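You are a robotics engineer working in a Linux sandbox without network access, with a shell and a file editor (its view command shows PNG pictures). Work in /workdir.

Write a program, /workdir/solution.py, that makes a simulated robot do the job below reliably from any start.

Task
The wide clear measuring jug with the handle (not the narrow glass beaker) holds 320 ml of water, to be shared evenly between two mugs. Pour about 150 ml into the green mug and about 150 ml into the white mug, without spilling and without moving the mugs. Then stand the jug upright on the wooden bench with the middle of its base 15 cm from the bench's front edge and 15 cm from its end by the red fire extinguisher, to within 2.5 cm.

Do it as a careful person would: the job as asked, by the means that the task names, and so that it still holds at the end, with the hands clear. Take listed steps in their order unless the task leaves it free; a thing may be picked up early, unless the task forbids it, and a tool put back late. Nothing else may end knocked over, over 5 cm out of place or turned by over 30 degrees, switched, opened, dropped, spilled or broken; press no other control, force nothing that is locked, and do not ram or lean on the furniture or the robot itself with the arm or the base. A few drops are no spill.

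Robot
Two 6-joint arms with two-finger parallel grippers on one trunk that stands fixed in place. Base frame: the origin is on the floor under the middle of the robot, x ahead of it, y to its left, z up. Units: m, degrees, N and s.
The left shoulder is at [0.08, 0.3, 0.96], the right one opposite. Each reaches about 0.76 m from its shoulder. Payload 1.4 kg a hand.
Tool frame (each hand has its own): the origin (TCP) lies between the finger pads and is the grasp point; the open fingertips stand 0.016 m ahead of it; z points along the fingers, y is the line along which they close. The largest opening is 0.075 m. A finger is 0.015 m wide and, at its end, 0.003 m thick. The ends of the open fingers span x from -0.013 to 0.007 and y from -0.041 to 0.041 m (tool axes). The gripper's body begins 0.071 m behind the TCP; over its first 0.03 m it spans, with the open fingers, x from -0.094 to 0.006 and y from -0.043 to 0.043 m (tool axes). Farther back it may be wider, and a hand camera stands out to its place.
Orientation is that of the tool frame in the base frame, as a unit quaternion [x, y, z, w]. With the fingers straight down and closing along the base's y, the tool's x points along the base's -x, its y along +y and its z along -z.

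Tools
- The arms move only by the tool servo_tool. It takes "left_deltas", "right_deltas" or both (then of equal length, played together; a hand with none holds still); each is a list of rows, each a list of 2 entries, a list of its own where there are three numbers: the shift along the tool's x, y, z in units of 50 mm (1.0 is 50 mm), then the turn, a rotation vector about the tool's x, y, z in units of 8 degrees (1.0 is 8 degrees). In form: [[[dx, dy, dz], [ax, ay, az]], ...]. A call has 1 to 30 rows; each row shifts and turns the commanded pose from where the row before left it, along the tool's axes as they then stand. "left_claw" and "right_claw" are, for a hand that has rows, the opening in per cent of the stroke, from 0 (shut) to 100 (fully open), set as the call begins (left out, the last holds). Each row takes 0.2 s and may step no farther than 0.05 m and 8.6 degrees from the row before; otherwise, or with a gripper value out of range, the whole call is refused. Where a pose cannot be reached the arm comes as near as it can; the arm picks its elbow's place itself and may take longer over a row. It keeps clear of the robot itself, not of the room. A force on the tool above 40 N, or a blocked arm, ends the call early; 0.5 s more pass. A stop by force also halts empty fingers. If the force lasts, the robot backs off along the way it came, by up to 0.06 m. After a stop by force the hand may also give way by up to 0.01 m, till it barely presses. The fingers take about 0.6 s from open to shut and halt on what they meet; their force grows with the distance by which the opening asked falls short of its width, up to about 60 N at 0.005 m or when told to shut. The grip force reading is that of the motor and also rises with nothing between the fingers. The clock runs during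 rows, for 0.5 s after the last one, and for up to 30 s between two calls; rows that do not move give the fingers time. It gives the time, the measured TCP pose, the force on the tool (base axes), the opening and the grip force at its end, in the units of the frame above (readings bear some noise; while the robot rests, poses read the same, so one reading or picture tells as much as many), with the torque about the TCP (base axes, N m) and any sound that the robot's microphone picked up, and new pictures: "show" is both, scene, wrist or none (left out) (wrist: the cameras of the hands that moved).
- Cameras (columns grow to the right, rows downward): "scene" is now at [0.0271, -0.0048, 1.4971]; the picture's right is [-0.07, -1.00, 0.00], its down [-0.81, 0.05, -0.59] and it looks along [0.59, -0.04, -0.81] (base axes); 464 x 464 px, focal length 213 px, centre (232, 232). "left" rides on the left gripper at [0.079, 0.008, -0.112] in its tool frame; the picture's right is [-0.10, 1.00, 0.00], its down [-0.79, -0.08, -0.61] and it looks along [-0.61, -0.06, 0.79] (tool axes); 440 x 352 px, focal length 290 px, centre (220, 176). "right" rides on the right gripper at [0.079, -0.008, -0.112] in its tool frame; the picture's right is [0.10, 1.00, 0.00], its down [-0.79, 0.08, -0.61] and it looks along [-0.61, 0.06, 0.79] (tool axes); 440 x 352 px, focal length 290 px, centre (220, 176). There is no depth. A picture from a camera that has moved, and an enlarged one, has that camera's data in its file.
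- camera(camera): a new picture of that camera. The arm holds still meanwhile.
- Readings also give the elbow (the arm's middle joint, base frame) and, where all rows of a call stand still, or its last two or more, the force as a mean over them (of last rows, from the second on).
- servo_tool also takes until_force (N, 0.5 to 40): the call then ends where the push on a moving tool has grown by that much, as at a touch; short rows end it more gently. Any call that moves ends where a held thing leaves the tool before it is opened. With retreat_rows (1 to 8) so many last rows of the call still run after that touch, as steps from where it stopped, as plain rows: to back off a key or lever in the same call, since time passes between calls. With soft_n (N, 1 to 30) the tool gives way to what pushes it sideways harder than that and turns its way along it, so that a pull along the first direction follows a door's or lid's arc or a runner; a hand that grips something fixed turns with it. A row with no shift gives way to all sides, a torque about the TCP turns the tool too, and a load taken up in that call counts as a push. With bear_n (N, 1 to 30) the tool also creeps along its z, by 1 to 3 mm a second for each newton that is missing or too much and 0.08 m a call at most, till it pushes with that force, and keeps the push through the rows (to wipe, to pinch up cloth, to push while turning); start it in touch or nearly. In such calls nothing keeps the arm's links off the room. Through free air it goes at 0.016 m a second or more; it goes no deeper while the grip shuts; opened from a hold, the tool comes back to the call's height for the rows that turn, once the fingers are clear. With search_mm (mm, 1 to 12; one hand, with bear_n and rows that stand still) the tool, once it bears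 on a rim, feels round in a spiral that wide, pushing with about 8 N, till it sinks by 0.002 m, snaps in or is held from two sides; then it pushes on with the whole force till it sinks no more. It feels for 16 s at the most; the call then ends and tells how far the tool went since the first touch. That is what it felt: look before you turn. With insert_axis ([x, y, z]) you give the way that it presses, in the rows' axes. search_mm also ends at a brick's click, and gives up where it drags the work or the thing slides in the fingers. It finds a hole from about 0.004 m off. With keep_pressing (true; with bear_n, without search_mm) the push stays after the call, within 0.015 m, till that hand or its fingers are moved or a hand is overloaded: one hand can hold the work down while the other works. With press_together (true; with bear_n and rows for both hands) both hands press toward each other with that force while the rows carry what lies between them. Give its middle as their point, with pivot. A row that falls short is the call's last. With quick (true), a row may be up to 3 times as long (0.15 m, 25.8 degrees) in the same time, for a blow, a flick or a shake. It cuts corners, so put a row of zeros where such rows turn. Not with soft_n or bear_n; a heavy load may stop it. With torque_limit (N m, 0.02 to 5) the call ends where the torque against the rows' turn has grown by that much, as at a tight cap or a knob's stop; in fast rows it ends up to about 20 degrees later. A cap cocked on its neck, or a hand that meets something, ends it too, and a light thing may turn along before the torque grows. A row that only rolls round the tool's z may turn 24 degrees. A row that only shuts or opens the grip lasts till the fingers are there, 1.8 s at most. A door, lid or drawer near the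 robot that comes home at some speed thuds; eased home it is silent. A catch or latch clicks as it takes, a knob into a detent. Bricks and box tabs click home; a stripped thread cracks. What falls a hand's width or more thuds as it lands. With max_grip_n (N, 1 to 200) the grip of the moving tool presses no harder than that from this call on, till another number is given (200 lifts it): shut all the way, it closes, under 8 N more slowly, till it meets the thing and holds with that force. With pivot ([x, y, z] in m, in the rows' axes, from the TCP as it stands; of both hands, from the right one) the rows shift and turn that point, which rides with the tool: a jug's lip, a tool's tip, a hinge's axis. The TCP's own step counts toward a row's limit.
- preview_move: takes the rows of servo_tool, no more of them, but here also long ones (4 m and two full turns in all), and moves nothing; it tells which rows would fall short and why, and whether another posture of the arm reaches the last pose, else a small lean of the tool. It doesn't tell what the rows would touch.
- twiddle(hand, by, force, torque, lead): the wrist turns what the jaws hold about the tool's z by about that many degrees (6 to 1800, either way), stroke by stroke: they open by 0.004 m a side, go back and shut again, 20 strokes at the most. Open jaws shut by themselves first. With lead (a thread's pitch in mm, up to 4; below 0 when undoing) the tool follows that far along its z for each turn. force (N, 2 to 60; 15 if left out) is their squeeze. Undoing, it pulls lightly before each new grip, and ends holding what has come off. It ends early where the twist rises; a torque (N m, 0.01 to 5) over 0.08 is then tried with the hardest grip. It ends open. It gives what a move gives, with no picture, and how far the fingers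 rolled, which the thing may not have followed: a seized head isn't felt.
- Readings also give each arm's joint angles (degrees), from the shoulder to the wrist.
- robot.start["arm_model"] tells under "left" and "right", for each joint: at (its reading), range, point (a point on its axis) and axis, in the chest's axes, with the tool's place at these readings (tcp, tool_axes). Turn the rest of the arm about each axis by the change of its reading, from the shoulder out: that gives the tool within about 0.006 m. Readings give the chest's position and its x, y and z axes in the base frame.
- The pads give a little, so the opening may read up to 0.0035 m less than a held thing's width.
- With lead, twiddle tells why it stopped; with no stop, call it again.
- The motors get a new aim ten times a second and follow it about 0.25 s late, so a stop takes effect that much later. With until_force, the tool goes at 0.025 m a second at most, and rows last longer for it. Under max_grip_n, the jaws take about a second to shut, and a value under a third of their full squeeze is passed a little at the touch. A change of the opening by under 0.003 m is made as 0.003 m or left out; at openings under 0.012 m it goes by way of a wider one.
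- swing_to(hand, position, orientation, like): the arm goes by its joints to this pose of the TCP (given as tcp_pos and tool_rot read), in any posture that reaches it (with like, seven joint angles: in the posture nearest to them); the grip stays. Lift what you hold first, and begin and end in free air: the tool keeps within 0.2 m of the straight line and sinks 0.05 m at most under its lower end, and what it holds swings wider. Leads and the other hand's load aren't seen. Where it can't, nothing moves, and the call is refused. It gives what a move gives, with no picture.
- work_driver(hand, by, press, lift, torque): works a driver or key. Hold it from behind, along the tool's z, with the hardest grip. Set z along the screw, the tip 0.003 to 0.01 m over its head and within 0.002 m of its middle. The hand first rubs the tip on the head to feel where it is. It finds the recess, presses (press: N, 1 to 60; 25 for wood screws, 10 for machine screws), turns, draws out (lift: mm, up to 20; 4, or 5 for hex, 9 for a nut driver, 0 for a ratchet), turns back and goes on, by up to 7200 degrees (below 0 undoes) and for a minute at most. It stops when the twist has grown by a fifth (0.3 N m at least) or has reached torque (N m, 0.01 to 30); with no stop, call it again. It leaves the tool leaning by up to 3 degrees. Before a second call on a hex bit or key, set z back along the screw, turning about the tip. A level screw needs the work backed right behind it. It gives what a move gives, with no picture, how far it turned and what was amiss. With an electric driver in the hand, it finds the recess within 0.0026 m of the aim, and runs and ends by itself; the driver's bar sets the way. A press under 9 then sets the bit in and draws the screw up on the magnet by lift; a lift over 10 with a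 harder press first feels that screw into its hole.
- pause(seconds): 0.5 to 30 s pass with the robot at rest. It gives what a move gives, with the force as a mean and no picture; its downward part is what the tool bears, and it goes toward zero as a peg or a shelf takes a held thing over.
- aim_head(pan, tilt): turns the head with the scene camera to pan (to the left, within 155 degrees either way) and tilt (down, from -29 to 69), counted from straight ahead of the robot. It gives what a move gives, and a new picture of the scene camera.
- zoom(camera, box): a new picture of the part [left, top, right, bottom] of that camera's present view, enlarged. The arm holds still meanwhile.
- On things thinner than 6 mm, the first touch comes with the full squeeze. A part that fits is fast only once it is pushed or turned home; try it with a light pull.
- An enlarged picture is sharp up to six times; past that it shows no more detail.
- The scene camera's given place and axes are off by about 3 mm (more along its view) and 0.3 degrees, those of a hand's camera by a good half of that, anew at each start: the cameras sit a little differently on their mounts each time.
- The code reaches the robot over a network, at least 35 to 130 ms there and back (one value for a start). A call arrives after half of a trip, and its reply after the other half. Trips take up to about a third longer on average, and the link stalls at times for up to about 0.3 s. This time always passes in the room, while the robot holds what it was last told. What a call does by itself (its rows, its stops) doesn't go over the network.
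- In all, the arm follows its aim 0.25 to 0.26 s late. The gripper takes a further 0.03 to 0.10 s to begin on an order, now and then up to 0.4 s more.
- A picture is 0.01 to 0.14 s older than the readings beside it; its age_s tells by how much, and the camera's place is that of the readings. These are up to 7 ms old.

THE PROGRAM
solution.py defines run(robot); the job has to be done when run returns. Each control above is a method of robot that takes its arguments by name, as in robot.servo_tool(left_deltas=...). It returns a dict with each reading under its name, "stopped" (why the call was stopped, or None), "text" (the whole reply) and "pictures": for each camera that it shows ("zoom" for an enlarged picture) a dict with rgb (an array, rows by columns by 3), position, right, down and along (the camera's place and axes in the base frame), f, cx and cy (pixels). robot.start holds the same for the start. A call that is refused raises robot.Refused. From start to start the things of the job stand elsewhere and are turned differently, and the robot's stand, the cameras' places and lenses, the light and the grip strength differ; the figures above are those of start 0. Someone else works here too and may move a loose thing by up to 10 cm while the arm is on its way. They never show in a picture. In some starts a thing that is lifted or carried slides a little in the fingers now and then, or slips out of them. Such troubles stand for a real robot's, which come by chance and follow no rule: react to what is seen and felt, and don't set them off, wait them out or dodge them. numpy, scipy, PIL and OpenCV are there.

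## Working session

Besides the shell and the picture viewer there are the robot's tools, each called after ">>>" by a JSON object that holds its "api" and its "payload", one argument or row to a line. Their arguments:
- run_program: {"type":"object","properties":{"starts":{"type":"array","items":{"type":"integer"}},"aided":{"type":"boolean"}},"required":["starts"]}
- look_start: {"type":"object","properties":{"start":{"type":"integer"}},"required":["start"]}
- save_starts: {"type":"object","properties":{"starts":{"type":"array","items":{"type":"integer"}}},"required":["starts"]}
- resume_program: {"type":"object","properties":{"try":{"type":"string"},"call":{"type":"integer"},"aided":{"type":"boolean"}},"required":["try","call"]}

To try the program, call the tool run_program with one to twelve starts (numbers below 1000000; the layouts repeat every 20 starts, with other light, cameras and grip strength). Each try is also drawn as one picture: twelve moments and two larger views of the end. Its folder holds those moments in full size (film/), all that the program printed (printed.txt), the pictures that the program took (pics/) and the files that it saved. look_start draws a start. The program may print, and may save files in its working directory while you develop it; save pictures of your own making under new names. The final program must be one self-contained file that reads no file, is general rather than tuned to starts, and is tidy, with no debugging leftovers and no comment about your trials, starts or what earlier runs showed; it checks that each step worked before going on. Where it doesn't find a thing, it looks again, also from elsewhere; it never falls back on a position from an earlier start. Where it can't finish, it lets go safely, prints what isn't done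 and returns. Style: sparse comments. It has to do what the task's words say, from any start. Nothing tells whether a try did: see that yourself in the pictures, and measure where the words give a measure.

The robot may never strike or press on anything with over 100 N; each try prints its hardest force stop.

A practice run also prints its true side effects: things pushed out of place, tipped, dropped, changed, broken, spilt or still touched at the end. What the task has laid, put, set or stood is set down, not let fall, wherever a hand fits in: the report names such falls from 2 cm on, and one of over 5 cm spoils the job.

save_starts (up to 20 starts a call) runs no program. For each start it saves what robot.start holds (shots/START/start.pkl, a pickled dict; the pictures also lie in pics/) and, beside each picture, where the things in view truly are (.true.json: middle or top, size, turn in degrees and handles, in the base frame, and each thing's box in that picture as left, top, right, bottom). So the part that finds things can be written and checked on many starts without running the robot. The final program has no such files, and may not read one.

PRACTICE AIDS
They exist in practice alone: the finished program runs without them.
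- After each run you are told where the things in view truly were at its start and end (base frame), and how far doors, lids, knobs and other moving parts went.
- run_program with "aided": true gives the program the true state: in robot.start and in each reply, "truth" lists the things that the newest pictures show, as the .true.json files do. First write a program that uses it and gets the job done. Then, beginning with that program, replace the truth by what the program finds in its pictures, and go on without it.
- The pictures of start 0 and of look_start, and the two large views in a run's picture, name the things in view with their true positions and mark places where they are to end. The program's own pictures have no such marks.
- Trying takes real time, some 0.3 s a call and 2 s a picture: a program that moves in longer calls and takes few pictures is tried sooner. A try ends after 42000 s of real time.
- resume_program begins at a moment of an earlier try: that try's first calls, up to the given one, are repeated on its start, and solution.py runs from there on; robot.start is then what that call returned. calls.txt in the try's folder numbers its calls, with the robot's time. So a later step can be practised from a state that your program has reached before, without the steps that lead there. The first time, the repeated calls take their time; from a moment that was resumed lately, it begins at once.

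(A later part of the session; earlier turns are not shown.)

View /workdir/m.png

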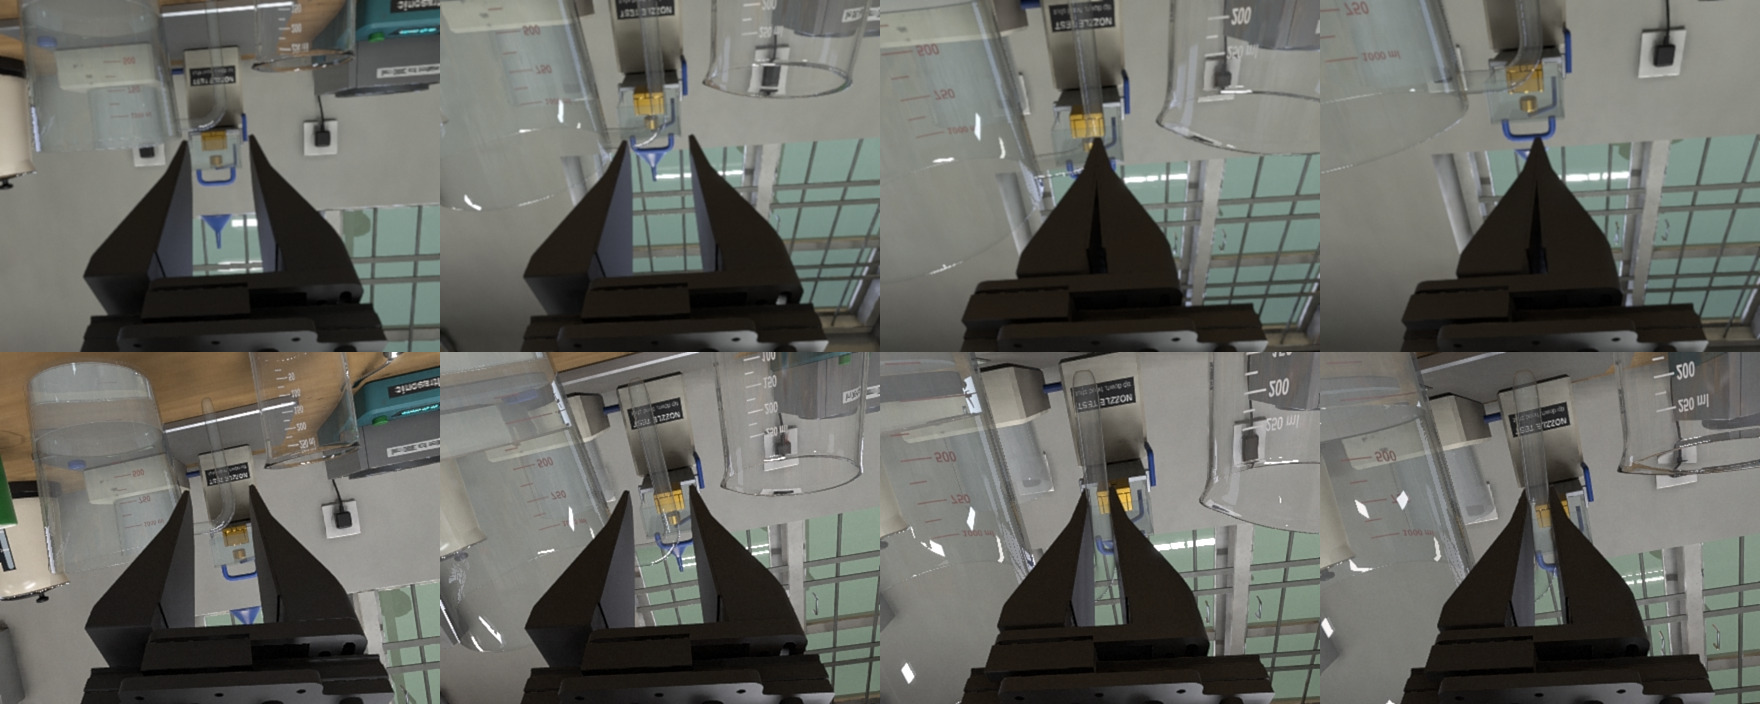

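```bash
cd /workdir; ls; cat dev/lib0.py; cat dev/e7.py
```

```text
dev
kin.py
m.png
mont.py
pics
runs
shots
show.py
solution.py
start0
import numpy as np, json, pickle
from scipy.spatial.transform import Rotation as Rot
np.set_printoptions(precision=4,suppress=True,linewidth=160)
def rot(ax,deg): return Rot.from_euler(ax,deg,degrees=True).as_matrix()
def tool(az,pitch,roll=0): return rot('z',az)@rot('y',pitch+90)@rot('z',roll)
def rv(R): return np.degrees(Rot.from_matrix(R).as_rotvec())
class Bot:
    def __init__(s,robot):
        s.r=robot; s.last=dict(robot.start); s.log=[]; s.truth=robot.start.get('truth'); s.head=None
        if 'scene' in robot.start.get('pictures',{}): s.head=robot.start['pictures']['scene']
        if 'left_tcp_pos' not in s.last: s.call('pause',seconds=0.5)
    def call(s,name,**k):
        r=getattr(s.r,name)(**k)
        s.last.update(r)
        if r.get('truth') and r.get('pictures'): s.truth=r['truth']
        if 'scene' in r.get('pictures',{}): s.head=r['pictures']['scene']
        s.log.append((name,k,{a:b for a,b in s.last.items() if a not in('text','arm_model','pictures','truth')},r.get('pictures'),r.get('truth')))
        return r
    def save(s): pickle.dump(s.log,open('log.pkl','wb'))
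    def pose(s,h): return np.array(s.last[h+'_tcp_pos']),Rot.from_quat(s.last[h+'_tool_rot']).as_matrix()
    def thing(s,n): return [o for o in s.truth if o['name']==n]
    def move(s,h,p,R,v=0.15,w=30,pivot=(0,0,0),claw=None,fix=0,**k):
        p0,R0=s.pose(h); pv=np.array(pivot,float); p=np.array(p,float)
        a,b=p0+R0@pv,p+R@pv; r=Rot.from_matrix(R0.T@R).as_rotvec()
        n=int(np.ceil(1.6*max(np.linalg.norm(b-a)/v,np.linalg.norm(p-p0)/v,np.degrees(np.linalg.norm(r))/w)/0.2))+1
        u=(1-np.cos(np.pi*np.arange(n+1)/n))/2
        Rs=[R0@Rot.from_rotvec(r*t).as_matrix() for t in u]; Ps=[a+(b-a)*t-Q@pv for t,Q in zip(u,Rs)]
        rows=[[(Rs[i].T@(Ps[i+1]-Ps[i])/0.05).tolist(),(rv(Rs[i].T@Rs[i+1])/8).tolist()] for i in range(n)]
        for i in range(0,n,30):
            kw={h+'_deltas':rows[i:i+30]}
            if claw is not None: kw[h+'_claw']=claw
            o=s.call('servo_tool',**kw,**k)
            if o['stopped']: print('STOP',o['stopped']); return o
        for _ in range(fix): o=s.move(h,p,R,v,w)
        p1,R1=s.pose(h)
        print(h,'t',s.last['time'],'err mm',np.round((p1-p)*1000,1),'deg',np.round(rv(R1@R.T),1),'F',s.last[h+'_ft_force'],'w',s.last[h+'_width'])
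        return o
    def grip(s,h,c,n=4,**k):
        o=s.call('servo_tool',**{h+'_deltas':[[[0,0,0],[0,0,0]]]*n,h+'_claw':c},**k)
        print('grip',h,s.last[h+'_width'],s.last[h+'_grip_force'],o['stopped']); return o
    def cam(s,c): return s.call('camera',camera=c)['pictures'][c]
    def zoomat(s,P,h=39,cam='scene',view=None):
        p=view or s.head; d=np.array(P)-p['position']
        u,v=p['cx']+p['f']*d@p['right']/(d@p['along']),p['cy']+p['f']*d@p['down']/(d@p['along'])
        H,W=p['rgb'].shape[:2]; hv=h*H/W
        u=np.clip(u,h,W-h);v=np.clip(v,hv,H-hv)
        return s.call('zoom',camera=cam,box=[int(u-h),int(v-hv),int(u+h),int(v+hv)])['pictures']['zoom']
    def jug(s):
        j=s.thing('measuring jug'); print('   JUG',[{k:o[k] for k in('centre','yaw','tilt','handles','foot_top_z')} for o in j]); return j[0] if j else None
def truejug(b,Rguess):
    j=b.thing('measuring jug')[0]; c=np.array(j['centre']); h=np.array(j['handles'][0])
    a=Rguess@np.array([0,0.08,0.008]); d=h-c
    R=Rot.align_vectors([d],[a])[0].as_matrix()@Rguess
    return c+R@np.array([0,-0.0865,0.0725]),R
LIP=np.array([0,-0.0707,0.1445]); RG=tool(0,10)
def mugc(m):
    ya=np.radians(m['yaw']); M=np.array(m['centre'])-0.019*np.array([np.cos(ya),np.sin(ya),0]); M[2]=0.955; return M
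SKIN=np.array([[r*np.sin(a),-r*np.cos(a),z] for z in np.linspace(0,.1445,11) for a in np.radians(np.arange(-180,180,12)) for r in [.0502+.064*z+.0115*np.exp(-(a/.3)**2)*max(0,(z-.11)/.0345)]])
def lipheight(Rj,xy,mugs,gap):
    P=(SKIN-LIP)@Rj.T; h=0
    for M in mugs:
        d=np.linalg.norm(P[:,:2]+xy-M[:2],axis=1)
        h=max(h,np.max(gap-P[:,2]-np.maximum(d-0.048,0)*0.7))
    return h
def run(robot):
    b=Bot(robot); shots=[]
    b.move=(lambda f:(lambda *a,**k:f(*a,**k)))(b.move)
    def keep(tag,pic,**x):
        shots.append(dict(tag=tag,pic=pic,truth=b.truth,left=b.pose('left'),right=b.pose('right'),time=b.last['time'],lw=b.last['left_width'],rw=b.last['right_width'],**x)); return pic
    def tj(Rguess):
        lt,Rt=truejug(b,Rguess); return lt-Rt@[0,-0.07,0.145],Rt
    b.call('aim_head',pan=0,tilt=48)
    b.move('left',[0.38,0.34,1.02],tool(5,20),v=0.3,w=50)
    b.move('right',[0.28,-0.58,1.03],tool(-50,30),v=0.3,w=50)
    keep('wide',b.cam('scene'))
    keep('bench',b.zoomat([0.6,0.0,0.9],int(b.head['f']*0.6)))
    keep('corner',b.zoomat([0.58,-0.33,0.86],int(b.head['f']*0.3)))
    Ms=sorted([mugc(m) for m in b.thing('mug')],key=lambda m:-m[1])
    for i,M in enumerate(Ms): keep('mug%d'%i,b.zoomat(M-[0,0,.04],39))
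    O,Rj=tj(rot('z',b.thing('measuring jug')[0]['yaw']-90))
    keep('jug',b.zoomat(O+[0,.015,.07],39))
    for back,up,pitch in ((0.11,0.03,30),(0.10,0,10),(0.05,0,10)):
        O,Rj=tj(Rj); Rj=rot('z',b.thing('measuring jug')[0]['yaw']-90)
        b.move('left',O+Rj@[-back,.0965,.106+up],Rj@tool(0,pitch),fix=1,claw=40)
        keep('pre%d'%(back*100),b.cam('left'))
        keep('jug',b.zoomat(O+[0,.015,.07],39))
    b.move('left',O+Rj@[0,.0965,.106],Rj@RG,v=0.05,fix=1)
    keep('at',b.cam('left'))
    b.grip('left',0,6); keep('shut',b.cam('left')); b.jug()
    p,R=b.pose('left'); b.move('left',p+[0,0,.055],R,v=0.05)
    keep('lift',b.cam('left')); b.jug()
    T={}
    def sight(tag,h='left',half=45):
        p,R=b.pose(h)
        if h in T: O,Rj=p+R@T[h][0],R@T[h][1]
        else: O,Rj=T['last']
        pic=b.zoomat(O+Rj@[0,-.02,.09],half)
        o,r=tj(Rj); keep(tag,pic,prior=(O,Rj),true=(o,r)); T[h]=(R.T@(o-p),R.T@r); T['last']=(o,r)
        j=b.thing('measuring jug')[0]
        print('  SIGHT',tag,np.round((o-O)*1000),np.round(rv(r@Rj.T),1),'tilt',j['tilt'],round(np.degrees(np.arccos(r[2,2])),1),'grip',np.round((r.T@(p-o))*1000))
    def put(h,at,P,Rj,**k):
        R=Rj@T[h][1].T; pv=T[h][0]+T[h][1]@at
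        b.move(h,P-R@pv,R,pivot=pv,**k)
    T['last']=(O,b.pose('left')[1]@RG.T)
    sight('lifted')
    Z=np.zeros(3)
    put('left',Z,np.r_[min(O[0],.58),O[1],0.985],rot('z',-5),v=0.08)
    sight('up'); keep('held',b.cam('left'))
    seed=int(abs(Ms[0][0]*7919+b.head['f'])*10)%5-2
    for i,(t0,t1) in enumerate(((46,69+seed*0.5),(58,82-seed))):
        Ms=sorted([mugc(m) for m in b.thing('mug')],key=lambda m:-m[1]) if len(b.thing('mug'))==2 else Ms
        M=Ms[i]; yaw=np.clip(np.degrees(np.arctan2(M[1]-.3,M[0]-.06))+12,-30,-5)
        def go(t,extra=0,**k):
            Rj=rot('z',yaw)@rot('x',t); xy=M[:2]+(rot('z',yaw)@[0,.014,0])[:2]
            h=max(.018,lipheight(Rj,xy,Ms,.015))+extra
            put('left',LIP,np.r_[xy,.955+h],Rj,**k); return h
        go(t0-(16 if i==0 else 4),.03,v=0.08,w=16)
        sight('mid%d'%i)
        h=go(t0,.01,w=16,v=.05,fix=1); sight('ready%d'%i,half=39); keep('held',b.cam('left'))
        keep('empty%d'%i,b.zoomat(M-[0,0,.03],39))
        go(t0,.005,w=16,v=.05)
        h1=go(t1,0,w=9)
        p,R=b.pose('left'); Rj=R@T['left'][1]; tp=np.degrees(np.arccos(Rj[2,2]))
        b.call('pause',seconds=1)
        pic=b.zoomat(M+[0,.02,.02],39); o,r=tj(Rj); keep('pour%d'%i,pic,true=(o,r))
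        print('  POUR',i,'h',round(h,3),round(h1,3),'tilt aim',t1,'pred',round(tp,1),'true',round(np.degrees(np.arccos(r[2,2])),1),'lip',np.round((o+r@LIP-M)*1000))
        go(t1-20,.025,w=18)
        b.call('pause',seconds=1.5)
        keep('level%d'%i,b.zoomat(M-[0,0,.03],39),tilt=np.degrees(np.arccos(r[2,2])))
        sight('after%d'%i,half=39)
    p,R=b.pose('left'); b.move('left',p+[-0.02,0.02,0.05],R)
    put('left',Z,np.array([0.50,0.02,1.0]),rot('z',-30),v=0.1,w=25)
    put('left',Z,np.array([0.38,0.0,0.96]),rot('z',-30),v=0.1,w=25,fix=1)
    sight('hand',half=55)
    o,Rt=T['last']
    Rr=Rt@rot('z',60)@rot('x',3.7)@tool(0,38); P=o+Rt@rot('z',60)@[0.006,-0.057,0.125]
    b.move('right',[0.33,-0.25,1.14],tool(10,38),v=0.25,w=45,claw=60)
    b.move('right',P+[0,0,.045]-0.03*Rr[:,2],Rr,fix=1)
    keep('rpre',b.cam('right'))
    b.move('right',P,Rr,v=0.05,fix=1)
    keep('rat',b.cam('right'))
    b.grip('right',0,8,max_grip_n=35); b.grip('left',40,5)
    p,R=b.pose('left'); b.move('left',p-0.07*R[:,2],R,v=0.06)
    b.move('left',[0.36,0.35,1.05],tool(0,20),v=.25)
    sight('taken','right',55); keep('rheld',b.cam('right'))
    for i,M in enumerate(Ms): keep('full%d'%i,b.zoomat(M-[0,0,.03],39))
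    be=shots[0]['truth']; be=[o for o in be if o['name']=='wash bench'][0]['top']; Gl=np.array([be[0]-.16,be[1]-.41,.86])
    put('right',Z,np.array([0.40,Gl[1],0.98]),rot('z',-60))
    put('right',Z,Gl+[0,0,.11],rot('z',-60))
    put('right',Z,Gl+[0,0,.03],rot('z',-60),fix=1)
    sight('hover','right')
    for dz in (.015,.005,-.002):
        put('right',Z,Gl+[0,0,dz],rot('z',-60),v=.04)
    sight('down','right')
    b.grip('right',45,5)
    p,R=b.pose('right'); b.move('right',p+[-.01,0,.07],R,v=0.06)
    b.move('right',[0.28,-0.58,1.08],tool(-50,30),v=.25,w=45)
    keep('end',b.zoomat(Gl+[0,0,.07],45)); b.jug(); print('  GOAL',Gl,tj(rot('z',-60))[0]-Gl)
    for i,M in enumerate(Ms): keep('final%d'%i,b.zoomat(M-[0,0,.03],39))
    keep('benchend',b.zoomat([0.6,0.0,0.9],int(b.head['f']*0.6)))
    pickle.dump(shots,open('shots.pkl','wb'))
```

```bash
cd /workdir; cat dev/sh.py dev/vis.py; ls runs; ls runs/010_start1 | head -30; cat kin.py; cat mont.py show.py
```

```text
import pickle,sys,numpy as np
from PIL import Image
def shots(d): return pickle.load(open(f'/workdir/runs/{d}/shots.pkl','rb'))
def sheet(ims,cols=4,scale=1,out='/workdir/m.png'):
    ims=[Image.fromarray(i) for i in ims];ims=[i.resize((int(i.width*scale),int(i.height*scale)),Image.LANCZOS) for i in ims]
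    w=max(i.width for i in ims);h=max(i.height for i in ims);cols=min(cols,len(ims))
    W=Image.new('RGB',(w*cols,h*((len(ims)+cols-1)//cols)))
    for k,i in enumerate(ims): W.paste(i,((k%cols)*w,(k//cols)*h))
    W.save(out)
if __name__=='__main__':
    tags=sys.argv[4].split(',')
    sheet([s['pic']['rgb'] for d in sys.argv[3].split(',') for s in shots(d) if s['tag'] in tags],int(sys.argv[1]),float(sys.argv[2]))
import numpy as np,json,cv2,pickle
from PIL import Image
def load(f):
    p=json.load(open(f.replace('.png','.json')));p={k:(np.array(v) if isinstance(v,list) else v) for k,v in p.items()}
    p['rgb']=np.array(Image.open(f).convert('RGB'));return p
def proj(p,P):
    d=np.asarray(P)-p['position'];z=d@p['along']
    return np.stack([p['cx']+p['f']*(d@p['right'])/z,p['cy']+p['f']*(d@p['down'])/z],-1)
def ray(p,uv):
    uv=np.asarray(uv,float)
    return p['along']+((uv[...,:1]-p['cx'])*p['right']+(uv[...,1:]-p['cy'])*p['down'])/p['f']
def onz(p,uv,z):
    r=ray(p,uv);return p['position']+r*((z-p['position'][2])/r[...,2:])
002_start1
003_start0
004_start0
005_start0
006_start0
007_start0
008_start0
009_start0
010_start1
010_start10
010_start14
010_start2
calls.txt
film
film.png
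pics
printed.txt
shots.pkl
solution.py
import numpy as np,pickle
from scipy.spatial.transform import Rotation as Rot
from scipy.optimize import least_squares
S=pickle.load(open('/workdir/shots/0/start.pkl','rb'))
M=S['arm_model']
def fk(hand,q,M=M,links=False):
    m=M[hand];R=np.eye(3);t=np.zeros(3);pts=[]
    for i in range(7):
        a=np.array(m['axis'][i]);c=np.array(m['point'][i])
        pts.append(R@c+t+[0,0,.96])
        if not a.any(): continue
        Ri=Rot.from_rotvec(a/np.linalg.norm(a)*np.radians(q[i]-m['at'][i])).as_matrix()
        t=R@(c-Ri@c)+t;R=R@Ri
    T=Rot.from_matrix(np.array(m['tool_axes']).T).as_matrix()
    if links: return pts
    return R@np.array(m['tcp'])+t+[0,0,.96],R@T
def ik(hand,p,R,q0=None):
    m=M[hand];idx=[0,1,3,4,5,6];rg=np.array(m['range'])[idx]
    q0=np.array(m['at'] if q0 is None else q0,float)
    def full(x):
        q=np.zeros(7);q[idx]=x;return q
    def f(x):
        pp,RR=fk(hand,full(x));return np.r_[(pp-p)*1000,np.degrees(Rot.from_matrix(RR@R.T).as_rotvec())*3]
    s=least_squares(f,np.clip(q0[idx],rg[:,0]+.1,rg[:,1]-.1),bounds=(rg[:,0],rg[:,1]))
    return full(s.x),np.linalg.norm(s.fun)
def rot(ax,deg): return Rot.from_euler(ax,deg,degrees=True).as_matrix()
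def tool(az,pitch,roll=0):
    return rot('z',az)@rot('y',pitch+90)@rot('z',roll)
if __name__=='__main__':
    np.set_printoptions(precision=0,suppress=True)
    print(tool(0,90))
    for pitch in (10,20,30,40):
        print('pitch',pitch)
        Rg=tool(0,pitch)
        for h in ([.58,.26,.96],[.652,.326,.96],[.6,.37,.96],[.46,.3,1.0]):
            print(' grasp',h,*ik('left',np.array(h),Rg))
        for mug in ([.56,-.145],[.65,-.06],[.62,.1],[.54,.1]):
          for yaw in (0,-20):
            out=[]
            for tilt in (0,60,90):
                Rj=rot('z',yaw)@rot('x',tilt)
                lip=np.r_[mug,1.0 if tilt else 1.12]
                q,e=ik('left',lip+Rj@np.array([0,.1665,-.045]),Rj@Rg)
                out.append(f'{q[[0,1,3,4,5,6]]} {e:.0f}')
            print(' pour',mug,yaw,*out)
import sys
from PIL import Image
def mont(files,out='/workdir/m.png',cols=3,scale=1):
    ims=[Image.open(f).convert('RGB') for f in files]
    ims=[i.resize((int(i.width*scale),int(i.height*scale)),Image.LANCZOS) for i in ims]
    w=max(i.width for i in ims);h=max(i.height for i in ims)
    cols=min(cols,len(ims))
    W=Image.new('RGB',(w*cols,h*((len(ims)+cols-1)//cols)))
    for k,i in enumerate(ims): W.paste(i,((k%cols)*w,(k//cols)*h))
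    W.save(out)
if __name__=='__main__':
    mont(sys.argv[3:],cols=int(sys.argv[1]),scale=float(sys.argv[2]))
import sys,glob
d=sorted(glob.glob('/workdir/runs/*'))[-1] if len(sys.argv)<2 else sorted(glob.glob('/workdir/runs/'+sys.argv[1]+'*'))[-1]
print(d);print(open(d+'/printed.txt').read())
```

```bash
cd /workdir; python3 dev/sh.py 4 1 010_start1 wide,bench,corner,mug0,mug1,jug,pre11,pre10; cp m.png m1.png; python3 dev/sh.py 4 1 010_start1 up,mid0,ready0,empty0,pour0,level0,after0,mid1,ready1,pour1,level1,after1; cp m.png m2.png; cat runs/010_start1/printed.txt | head -150
```

```text
left t 4.4 err mm [ 0.9 -0.9 -0.4] deg [-0.1  0.5  0.1] F [3.0, -1.6, 1.9] w 0.075
right t 7.7 err mm [-0.8 -0.4 -0.6] deg [-0.1  0.4  0.3] F [1.3, -0.5, 1.3] w 0.075
left t 11.3 err mm [-0.4  0.1  0.3] deg [-0.1  0.1  0.2] F [-3.9, 0.4, -1.6] w 0.0296
left t 11.3 err mm [-0.4  0.1  0.3] deg [-0.1  0.1  0.2] F [-3.9, 0.4, -1.6] w 0.0296
left t 14.4 err mm [ 0.1 -0.9 -1.7] deg [-0.2  0.4 -0.1] F [0.2, 1.4, 1.4] w 0.0296
left t 14.4 err mm [ 0.1 -0.9 -1.7] deg [-0.2  0.4 -0.1] F [0.2, 1.4, 1.4] w 0.0296
left t 16.9 err mm [-0.3  0.1 -0.1] deg [ 0.1 -0.1  0.4] F [-4.1, -0.8, -0.2] w 0.0296
left t 16.9 err mm [-0.3  0.1 -0.1] deg [ 0.1 -0.1  0.4] F [-4.1, -0.8, -0.2] w 0.0296
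left t 20.5 err mm [0.3 0.7 0.1] deg [-0.1  0.3 -0.2] F [-4.5, -0.3, 0.5] w 0.0296
left t 20.5 err mm [0.3 0.7 0.1] deg [-0.1  0.3 -0.2] F [-4.5, -0.3, 0.5] w 0.0296
grip left 0.0097 51.9 None
   JUG [{'centre': [0.591, 0.193, 0.938], 'yaw': 85.0, 'tilt': 5, 'handles': [[0.598, 0.272, 0.952]], 'foot_top_z': [0.857, 1.019]}]
left t 25.2 err mm [ -5.5   3.5 -45.4] deg [2.6 7.  0.5] F [-0.4, 0.2, -5.8] w 0.0097
   JUG [{'centre': [0.582, 0.2, 0.942], 'yaw': 85.0, 'tilt': 11, 'handles': [[0.59, 0.278, 0.96]], 'foot_top_z': [0.851, 1.034]}]
  SIGHT lifted [-12.  11.   9.] [ 7.   0.3 -4.6] tilt 11 9.1 grip [ -7.  98. 107.]
left t 28.5 err mm [ -8.6   3.4 -31.9] deg [3.  5.4 0.3] F [0.4, -0.5, -8.2] w 0.0097
  SIGHT up [ 0.  1. -2.] [ 0.3 -0.1  0.4] tilt 9 6.3 grip [ -6.  97. 108.]
left t 32.6 err mm [-7.6  3.5 25.4] deg [-0.3 -1.  -0.2] F [-6.3, 1.3, -8.1] w 0.0097
  SIGHT mid0 [-3. -4. -3.] [ 0.1  1.4 -1.9] tilt 30 29.7 grip [ -9. 102. 109.]
STOP stopped in row 3 (left hand): the arm was blocked; the commanded pose is now the measured one
left t 38.1 err mm [  0.7   3.4 -35.5] deg [1.7 5.  0.5] F [-0.9, 2.1, -0.1] w 0.0097
  SIGHT ready0 [-4. -6.  2.] [-0.4  0.9 -0.6] tilt 47 46.0 grip [ -9. 104. 103.]
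left t 40.1 err mm [ -0.6  -1.3 -25.8] deg [ 1.3  3.8 -0.1] F [1.6, -1.4, -2.3] w 0.0097
left t 45.0 err mm [-3.7 -2.1  0.9] deg [ 0.1 -0.4 -0.7] F [-3.5, 2.9, -4.6] w 0.0096
  POUR 0 h 0.052 0.018 tilt aim 69.0 pred 69.2 true 69.8 lip [-3.  7. 15.]
left t 49.2 err mm [ 0.8 -2.8 -6. ] deg [ 0.4 -0.3  0.5] F [1.2, -1.1, -5.1] w 0.0096
  SIGHT after0 [-1. -2. -2.] [ 1.1  0.6 -0.6] tilt 51 50.1 grip [-10. 109. 101.]
left t 55.6 err mm [-9.3  4.9 18. ] deg [-0.1 -2.1  0.1] F [-1.6, 1.9, -3.8] w 0.0096
  SIGHT mid1 [ 3.  3. -0.] [ 0.  -0.2  0.1] tilt 55 55.0 grip [-11. 107. 105.]
left t 59.2 err mm [ 1.1 -0.7 -0.9] deg [ 0.4 -0.2  0.1] F [-0.7, 0.3, -1.0] w 0.0096
left t 59.2 err mm [ 1.1 -0.7 -0.9] deg [ 0.4 -0.2  0.1] F [-0.7, 0.3, -1.0] w 0.0096
  SIGHT ready1 [-1. -0.  0.] [ 0.1  0.4 -0.2] tilt 59 58.5 grip [-11. 107. 104.]
left t 60.4 err mm [ 0.8 -1.  -5.2] deg [ 0.8  0.5 -0.1] F [0.7, -1.0, -1.8] w 0.0096
left t 65.4 err mm [ 2.4 -0.  16.7] deg [-2.  -1.9  0.2] F [2.3, -0.5, -0.2] w 0.0095
  POUR 1 h 0.084 0.018 tilt aim 82 pred 81.1 true 81.5 lip [13. -0. 34.]
left t 69.5 err mm [ -0.2  -4.5 -18.9] deg [ 1.2  0.7 -0. ] F [-1.2, -1.3, -5.7] w 0.0095
  SIGHT after1 [-2. -5. -1.] [-0.4  0.6 -0.1] tilt 63 62.2 grip [-12. 109. 100.]
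left t 73.3 err mm [-0.7  1.9 -1.5] deg [-0.   0.1  0. ] F [-1.7, 1.6, -7.0] w 0.0095
left t 78.1 err mm [1.4 0.7 1. ] deg [-0.1 -0.   0.3] F [3.7, -1.8, -0.7] w 0.0095
left t 82.0 err mm [-0.3 -0.7 -1.1] deg [-0.  -0.4 -0.1] F [3.1, -0.8, -2.7] w 0.0095
left t 82.0 err mm [-0.3 -0.7 -1.1] deg [-0.  -0.4 -0.1] F [3.1, -0.8, -2.7] w 0.0095
  SIGHT hand [14. 18. -8.] [ 0.3 -0.6  4. ] tilt 2 1.1 grip [ -8.  89. 108.]
right t 85.2 err mm [ 1.  -0.7 -1.5] deg [ 0.1 -0.   0. ] F [-1.9, -2.6, -3.8] w 0.045
right t 89.4 err mm [-0.1 -0.1 -0.7] deg [-0.1  0.5 -0.2] F [-2.7, -1.7, -3.6] w 0.045
right t 89.4 err mm [-0.1 -0.1 -0.7] deg [-0.1  0.5 -0.2] F [-2.7, -1.7, -3.6] w 0.045
right t 93.6 err mm [ 0.6  2.1 -3.3] deg [-0.  -0.1  0.4] F [-2.2, -2.2, -1.1] w 0.045
right t 93.6 err mm [ 0.6  2.1 -3.3] deg [-0.  -0.1  0.4] F [-2.2, -2.2, -1.1] w 0.045
grip right 0.0069 36.0 None
grip left 0.0295 0.1 None
left t 101.7 err mm [ 2.9 -3.4 20.2] deg [-2.6 -3.5 -0.8] F [1.4, 0.0, 1.2] w 0.0295
left t 104.1 err mm [-3.8 -0.2 -5.4] deg [-0.1  0.4  0.6] F [-0.2, -1.9, -1.8] w 0.0295
  SIGHT taken [-1. -3. -5.] [-0.6  0.4 -1. ] tilt 1 0.7 grip [ 55. -24. 122.]
right t 108.8 err mm [  0.1   5.2 -13.7] deg [0.6 1.9 0.7] F [-2.5, 3.4, -6.1] w 0.0066
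right t 112.1 err mm [ 0.4 -1.3 26.6] deg [-0.8 -2.6  0.3] F [-1.9, 0.2, 0.3] w 0.0066
right t 115.2 err mm [-2.1  0.1 -4.4] deg [ 0.3  1.  -0.3] F [10.7, -1.7, 2.0] w 0.0066
right t 115.2 err mm [-2.1  0.1 -4.4] deg [ 0.3  1.  -0.3] F [10.7, -1.7, 2.0] w 0.0066
  SIGHT hover [-1. -6. -1.] [ 0.3 -0.6  0.5] tilt 1 0.7 grip [ 50. -19. 122.]
right t 116.7 err mm [-0.  -0.2  6.6] deg [ 0.2 -0.8  0.5] F [3.6, -1.1, -0.8] w 0.0066
right t 118.2 err mm [ 0.8 -0.4  9.3] deg [-0.4 -0.8 -0.2] F [0.8, -0.4, 0.5] w 0.0066
right t 119.8 err mm [0.7 1.  2.2] deg [-0.1 -0.4 -0.3] F [4.7, -0.9, 2.0] w 0.0066
  SIGHT down [ 1. -2.  0.] [ 0.2 -0.3  0. ] tilt 1 0.7 grip [ 48. -18. 122.]
grip right 0.0335 0.0 None
right t 124.4 err mm [ 3.4  0.6 -5.2] deg [ 0.1 -0.4 -0.1] F [-0.7, 0.7, -2.7] w 0.0335
right t 128.0 err mm [ 1.6 -2.4  2.3] deg [ 0.3 -1.1  0.2] F [2.2, -2.9, 3.2] w 0.0335
   JUG [{'centre': [0.646, -0.292, 0.932], 'yaw': 30.0, 'tilt': 0, 'handles': [[0.716, -0.252, 0.94]], 'foot_top_z': [0.86, 1.005]}]
  GOAL [ 0.63 -0.3   0.86] [ 0.0016 -0.0002 -0.0005]
```

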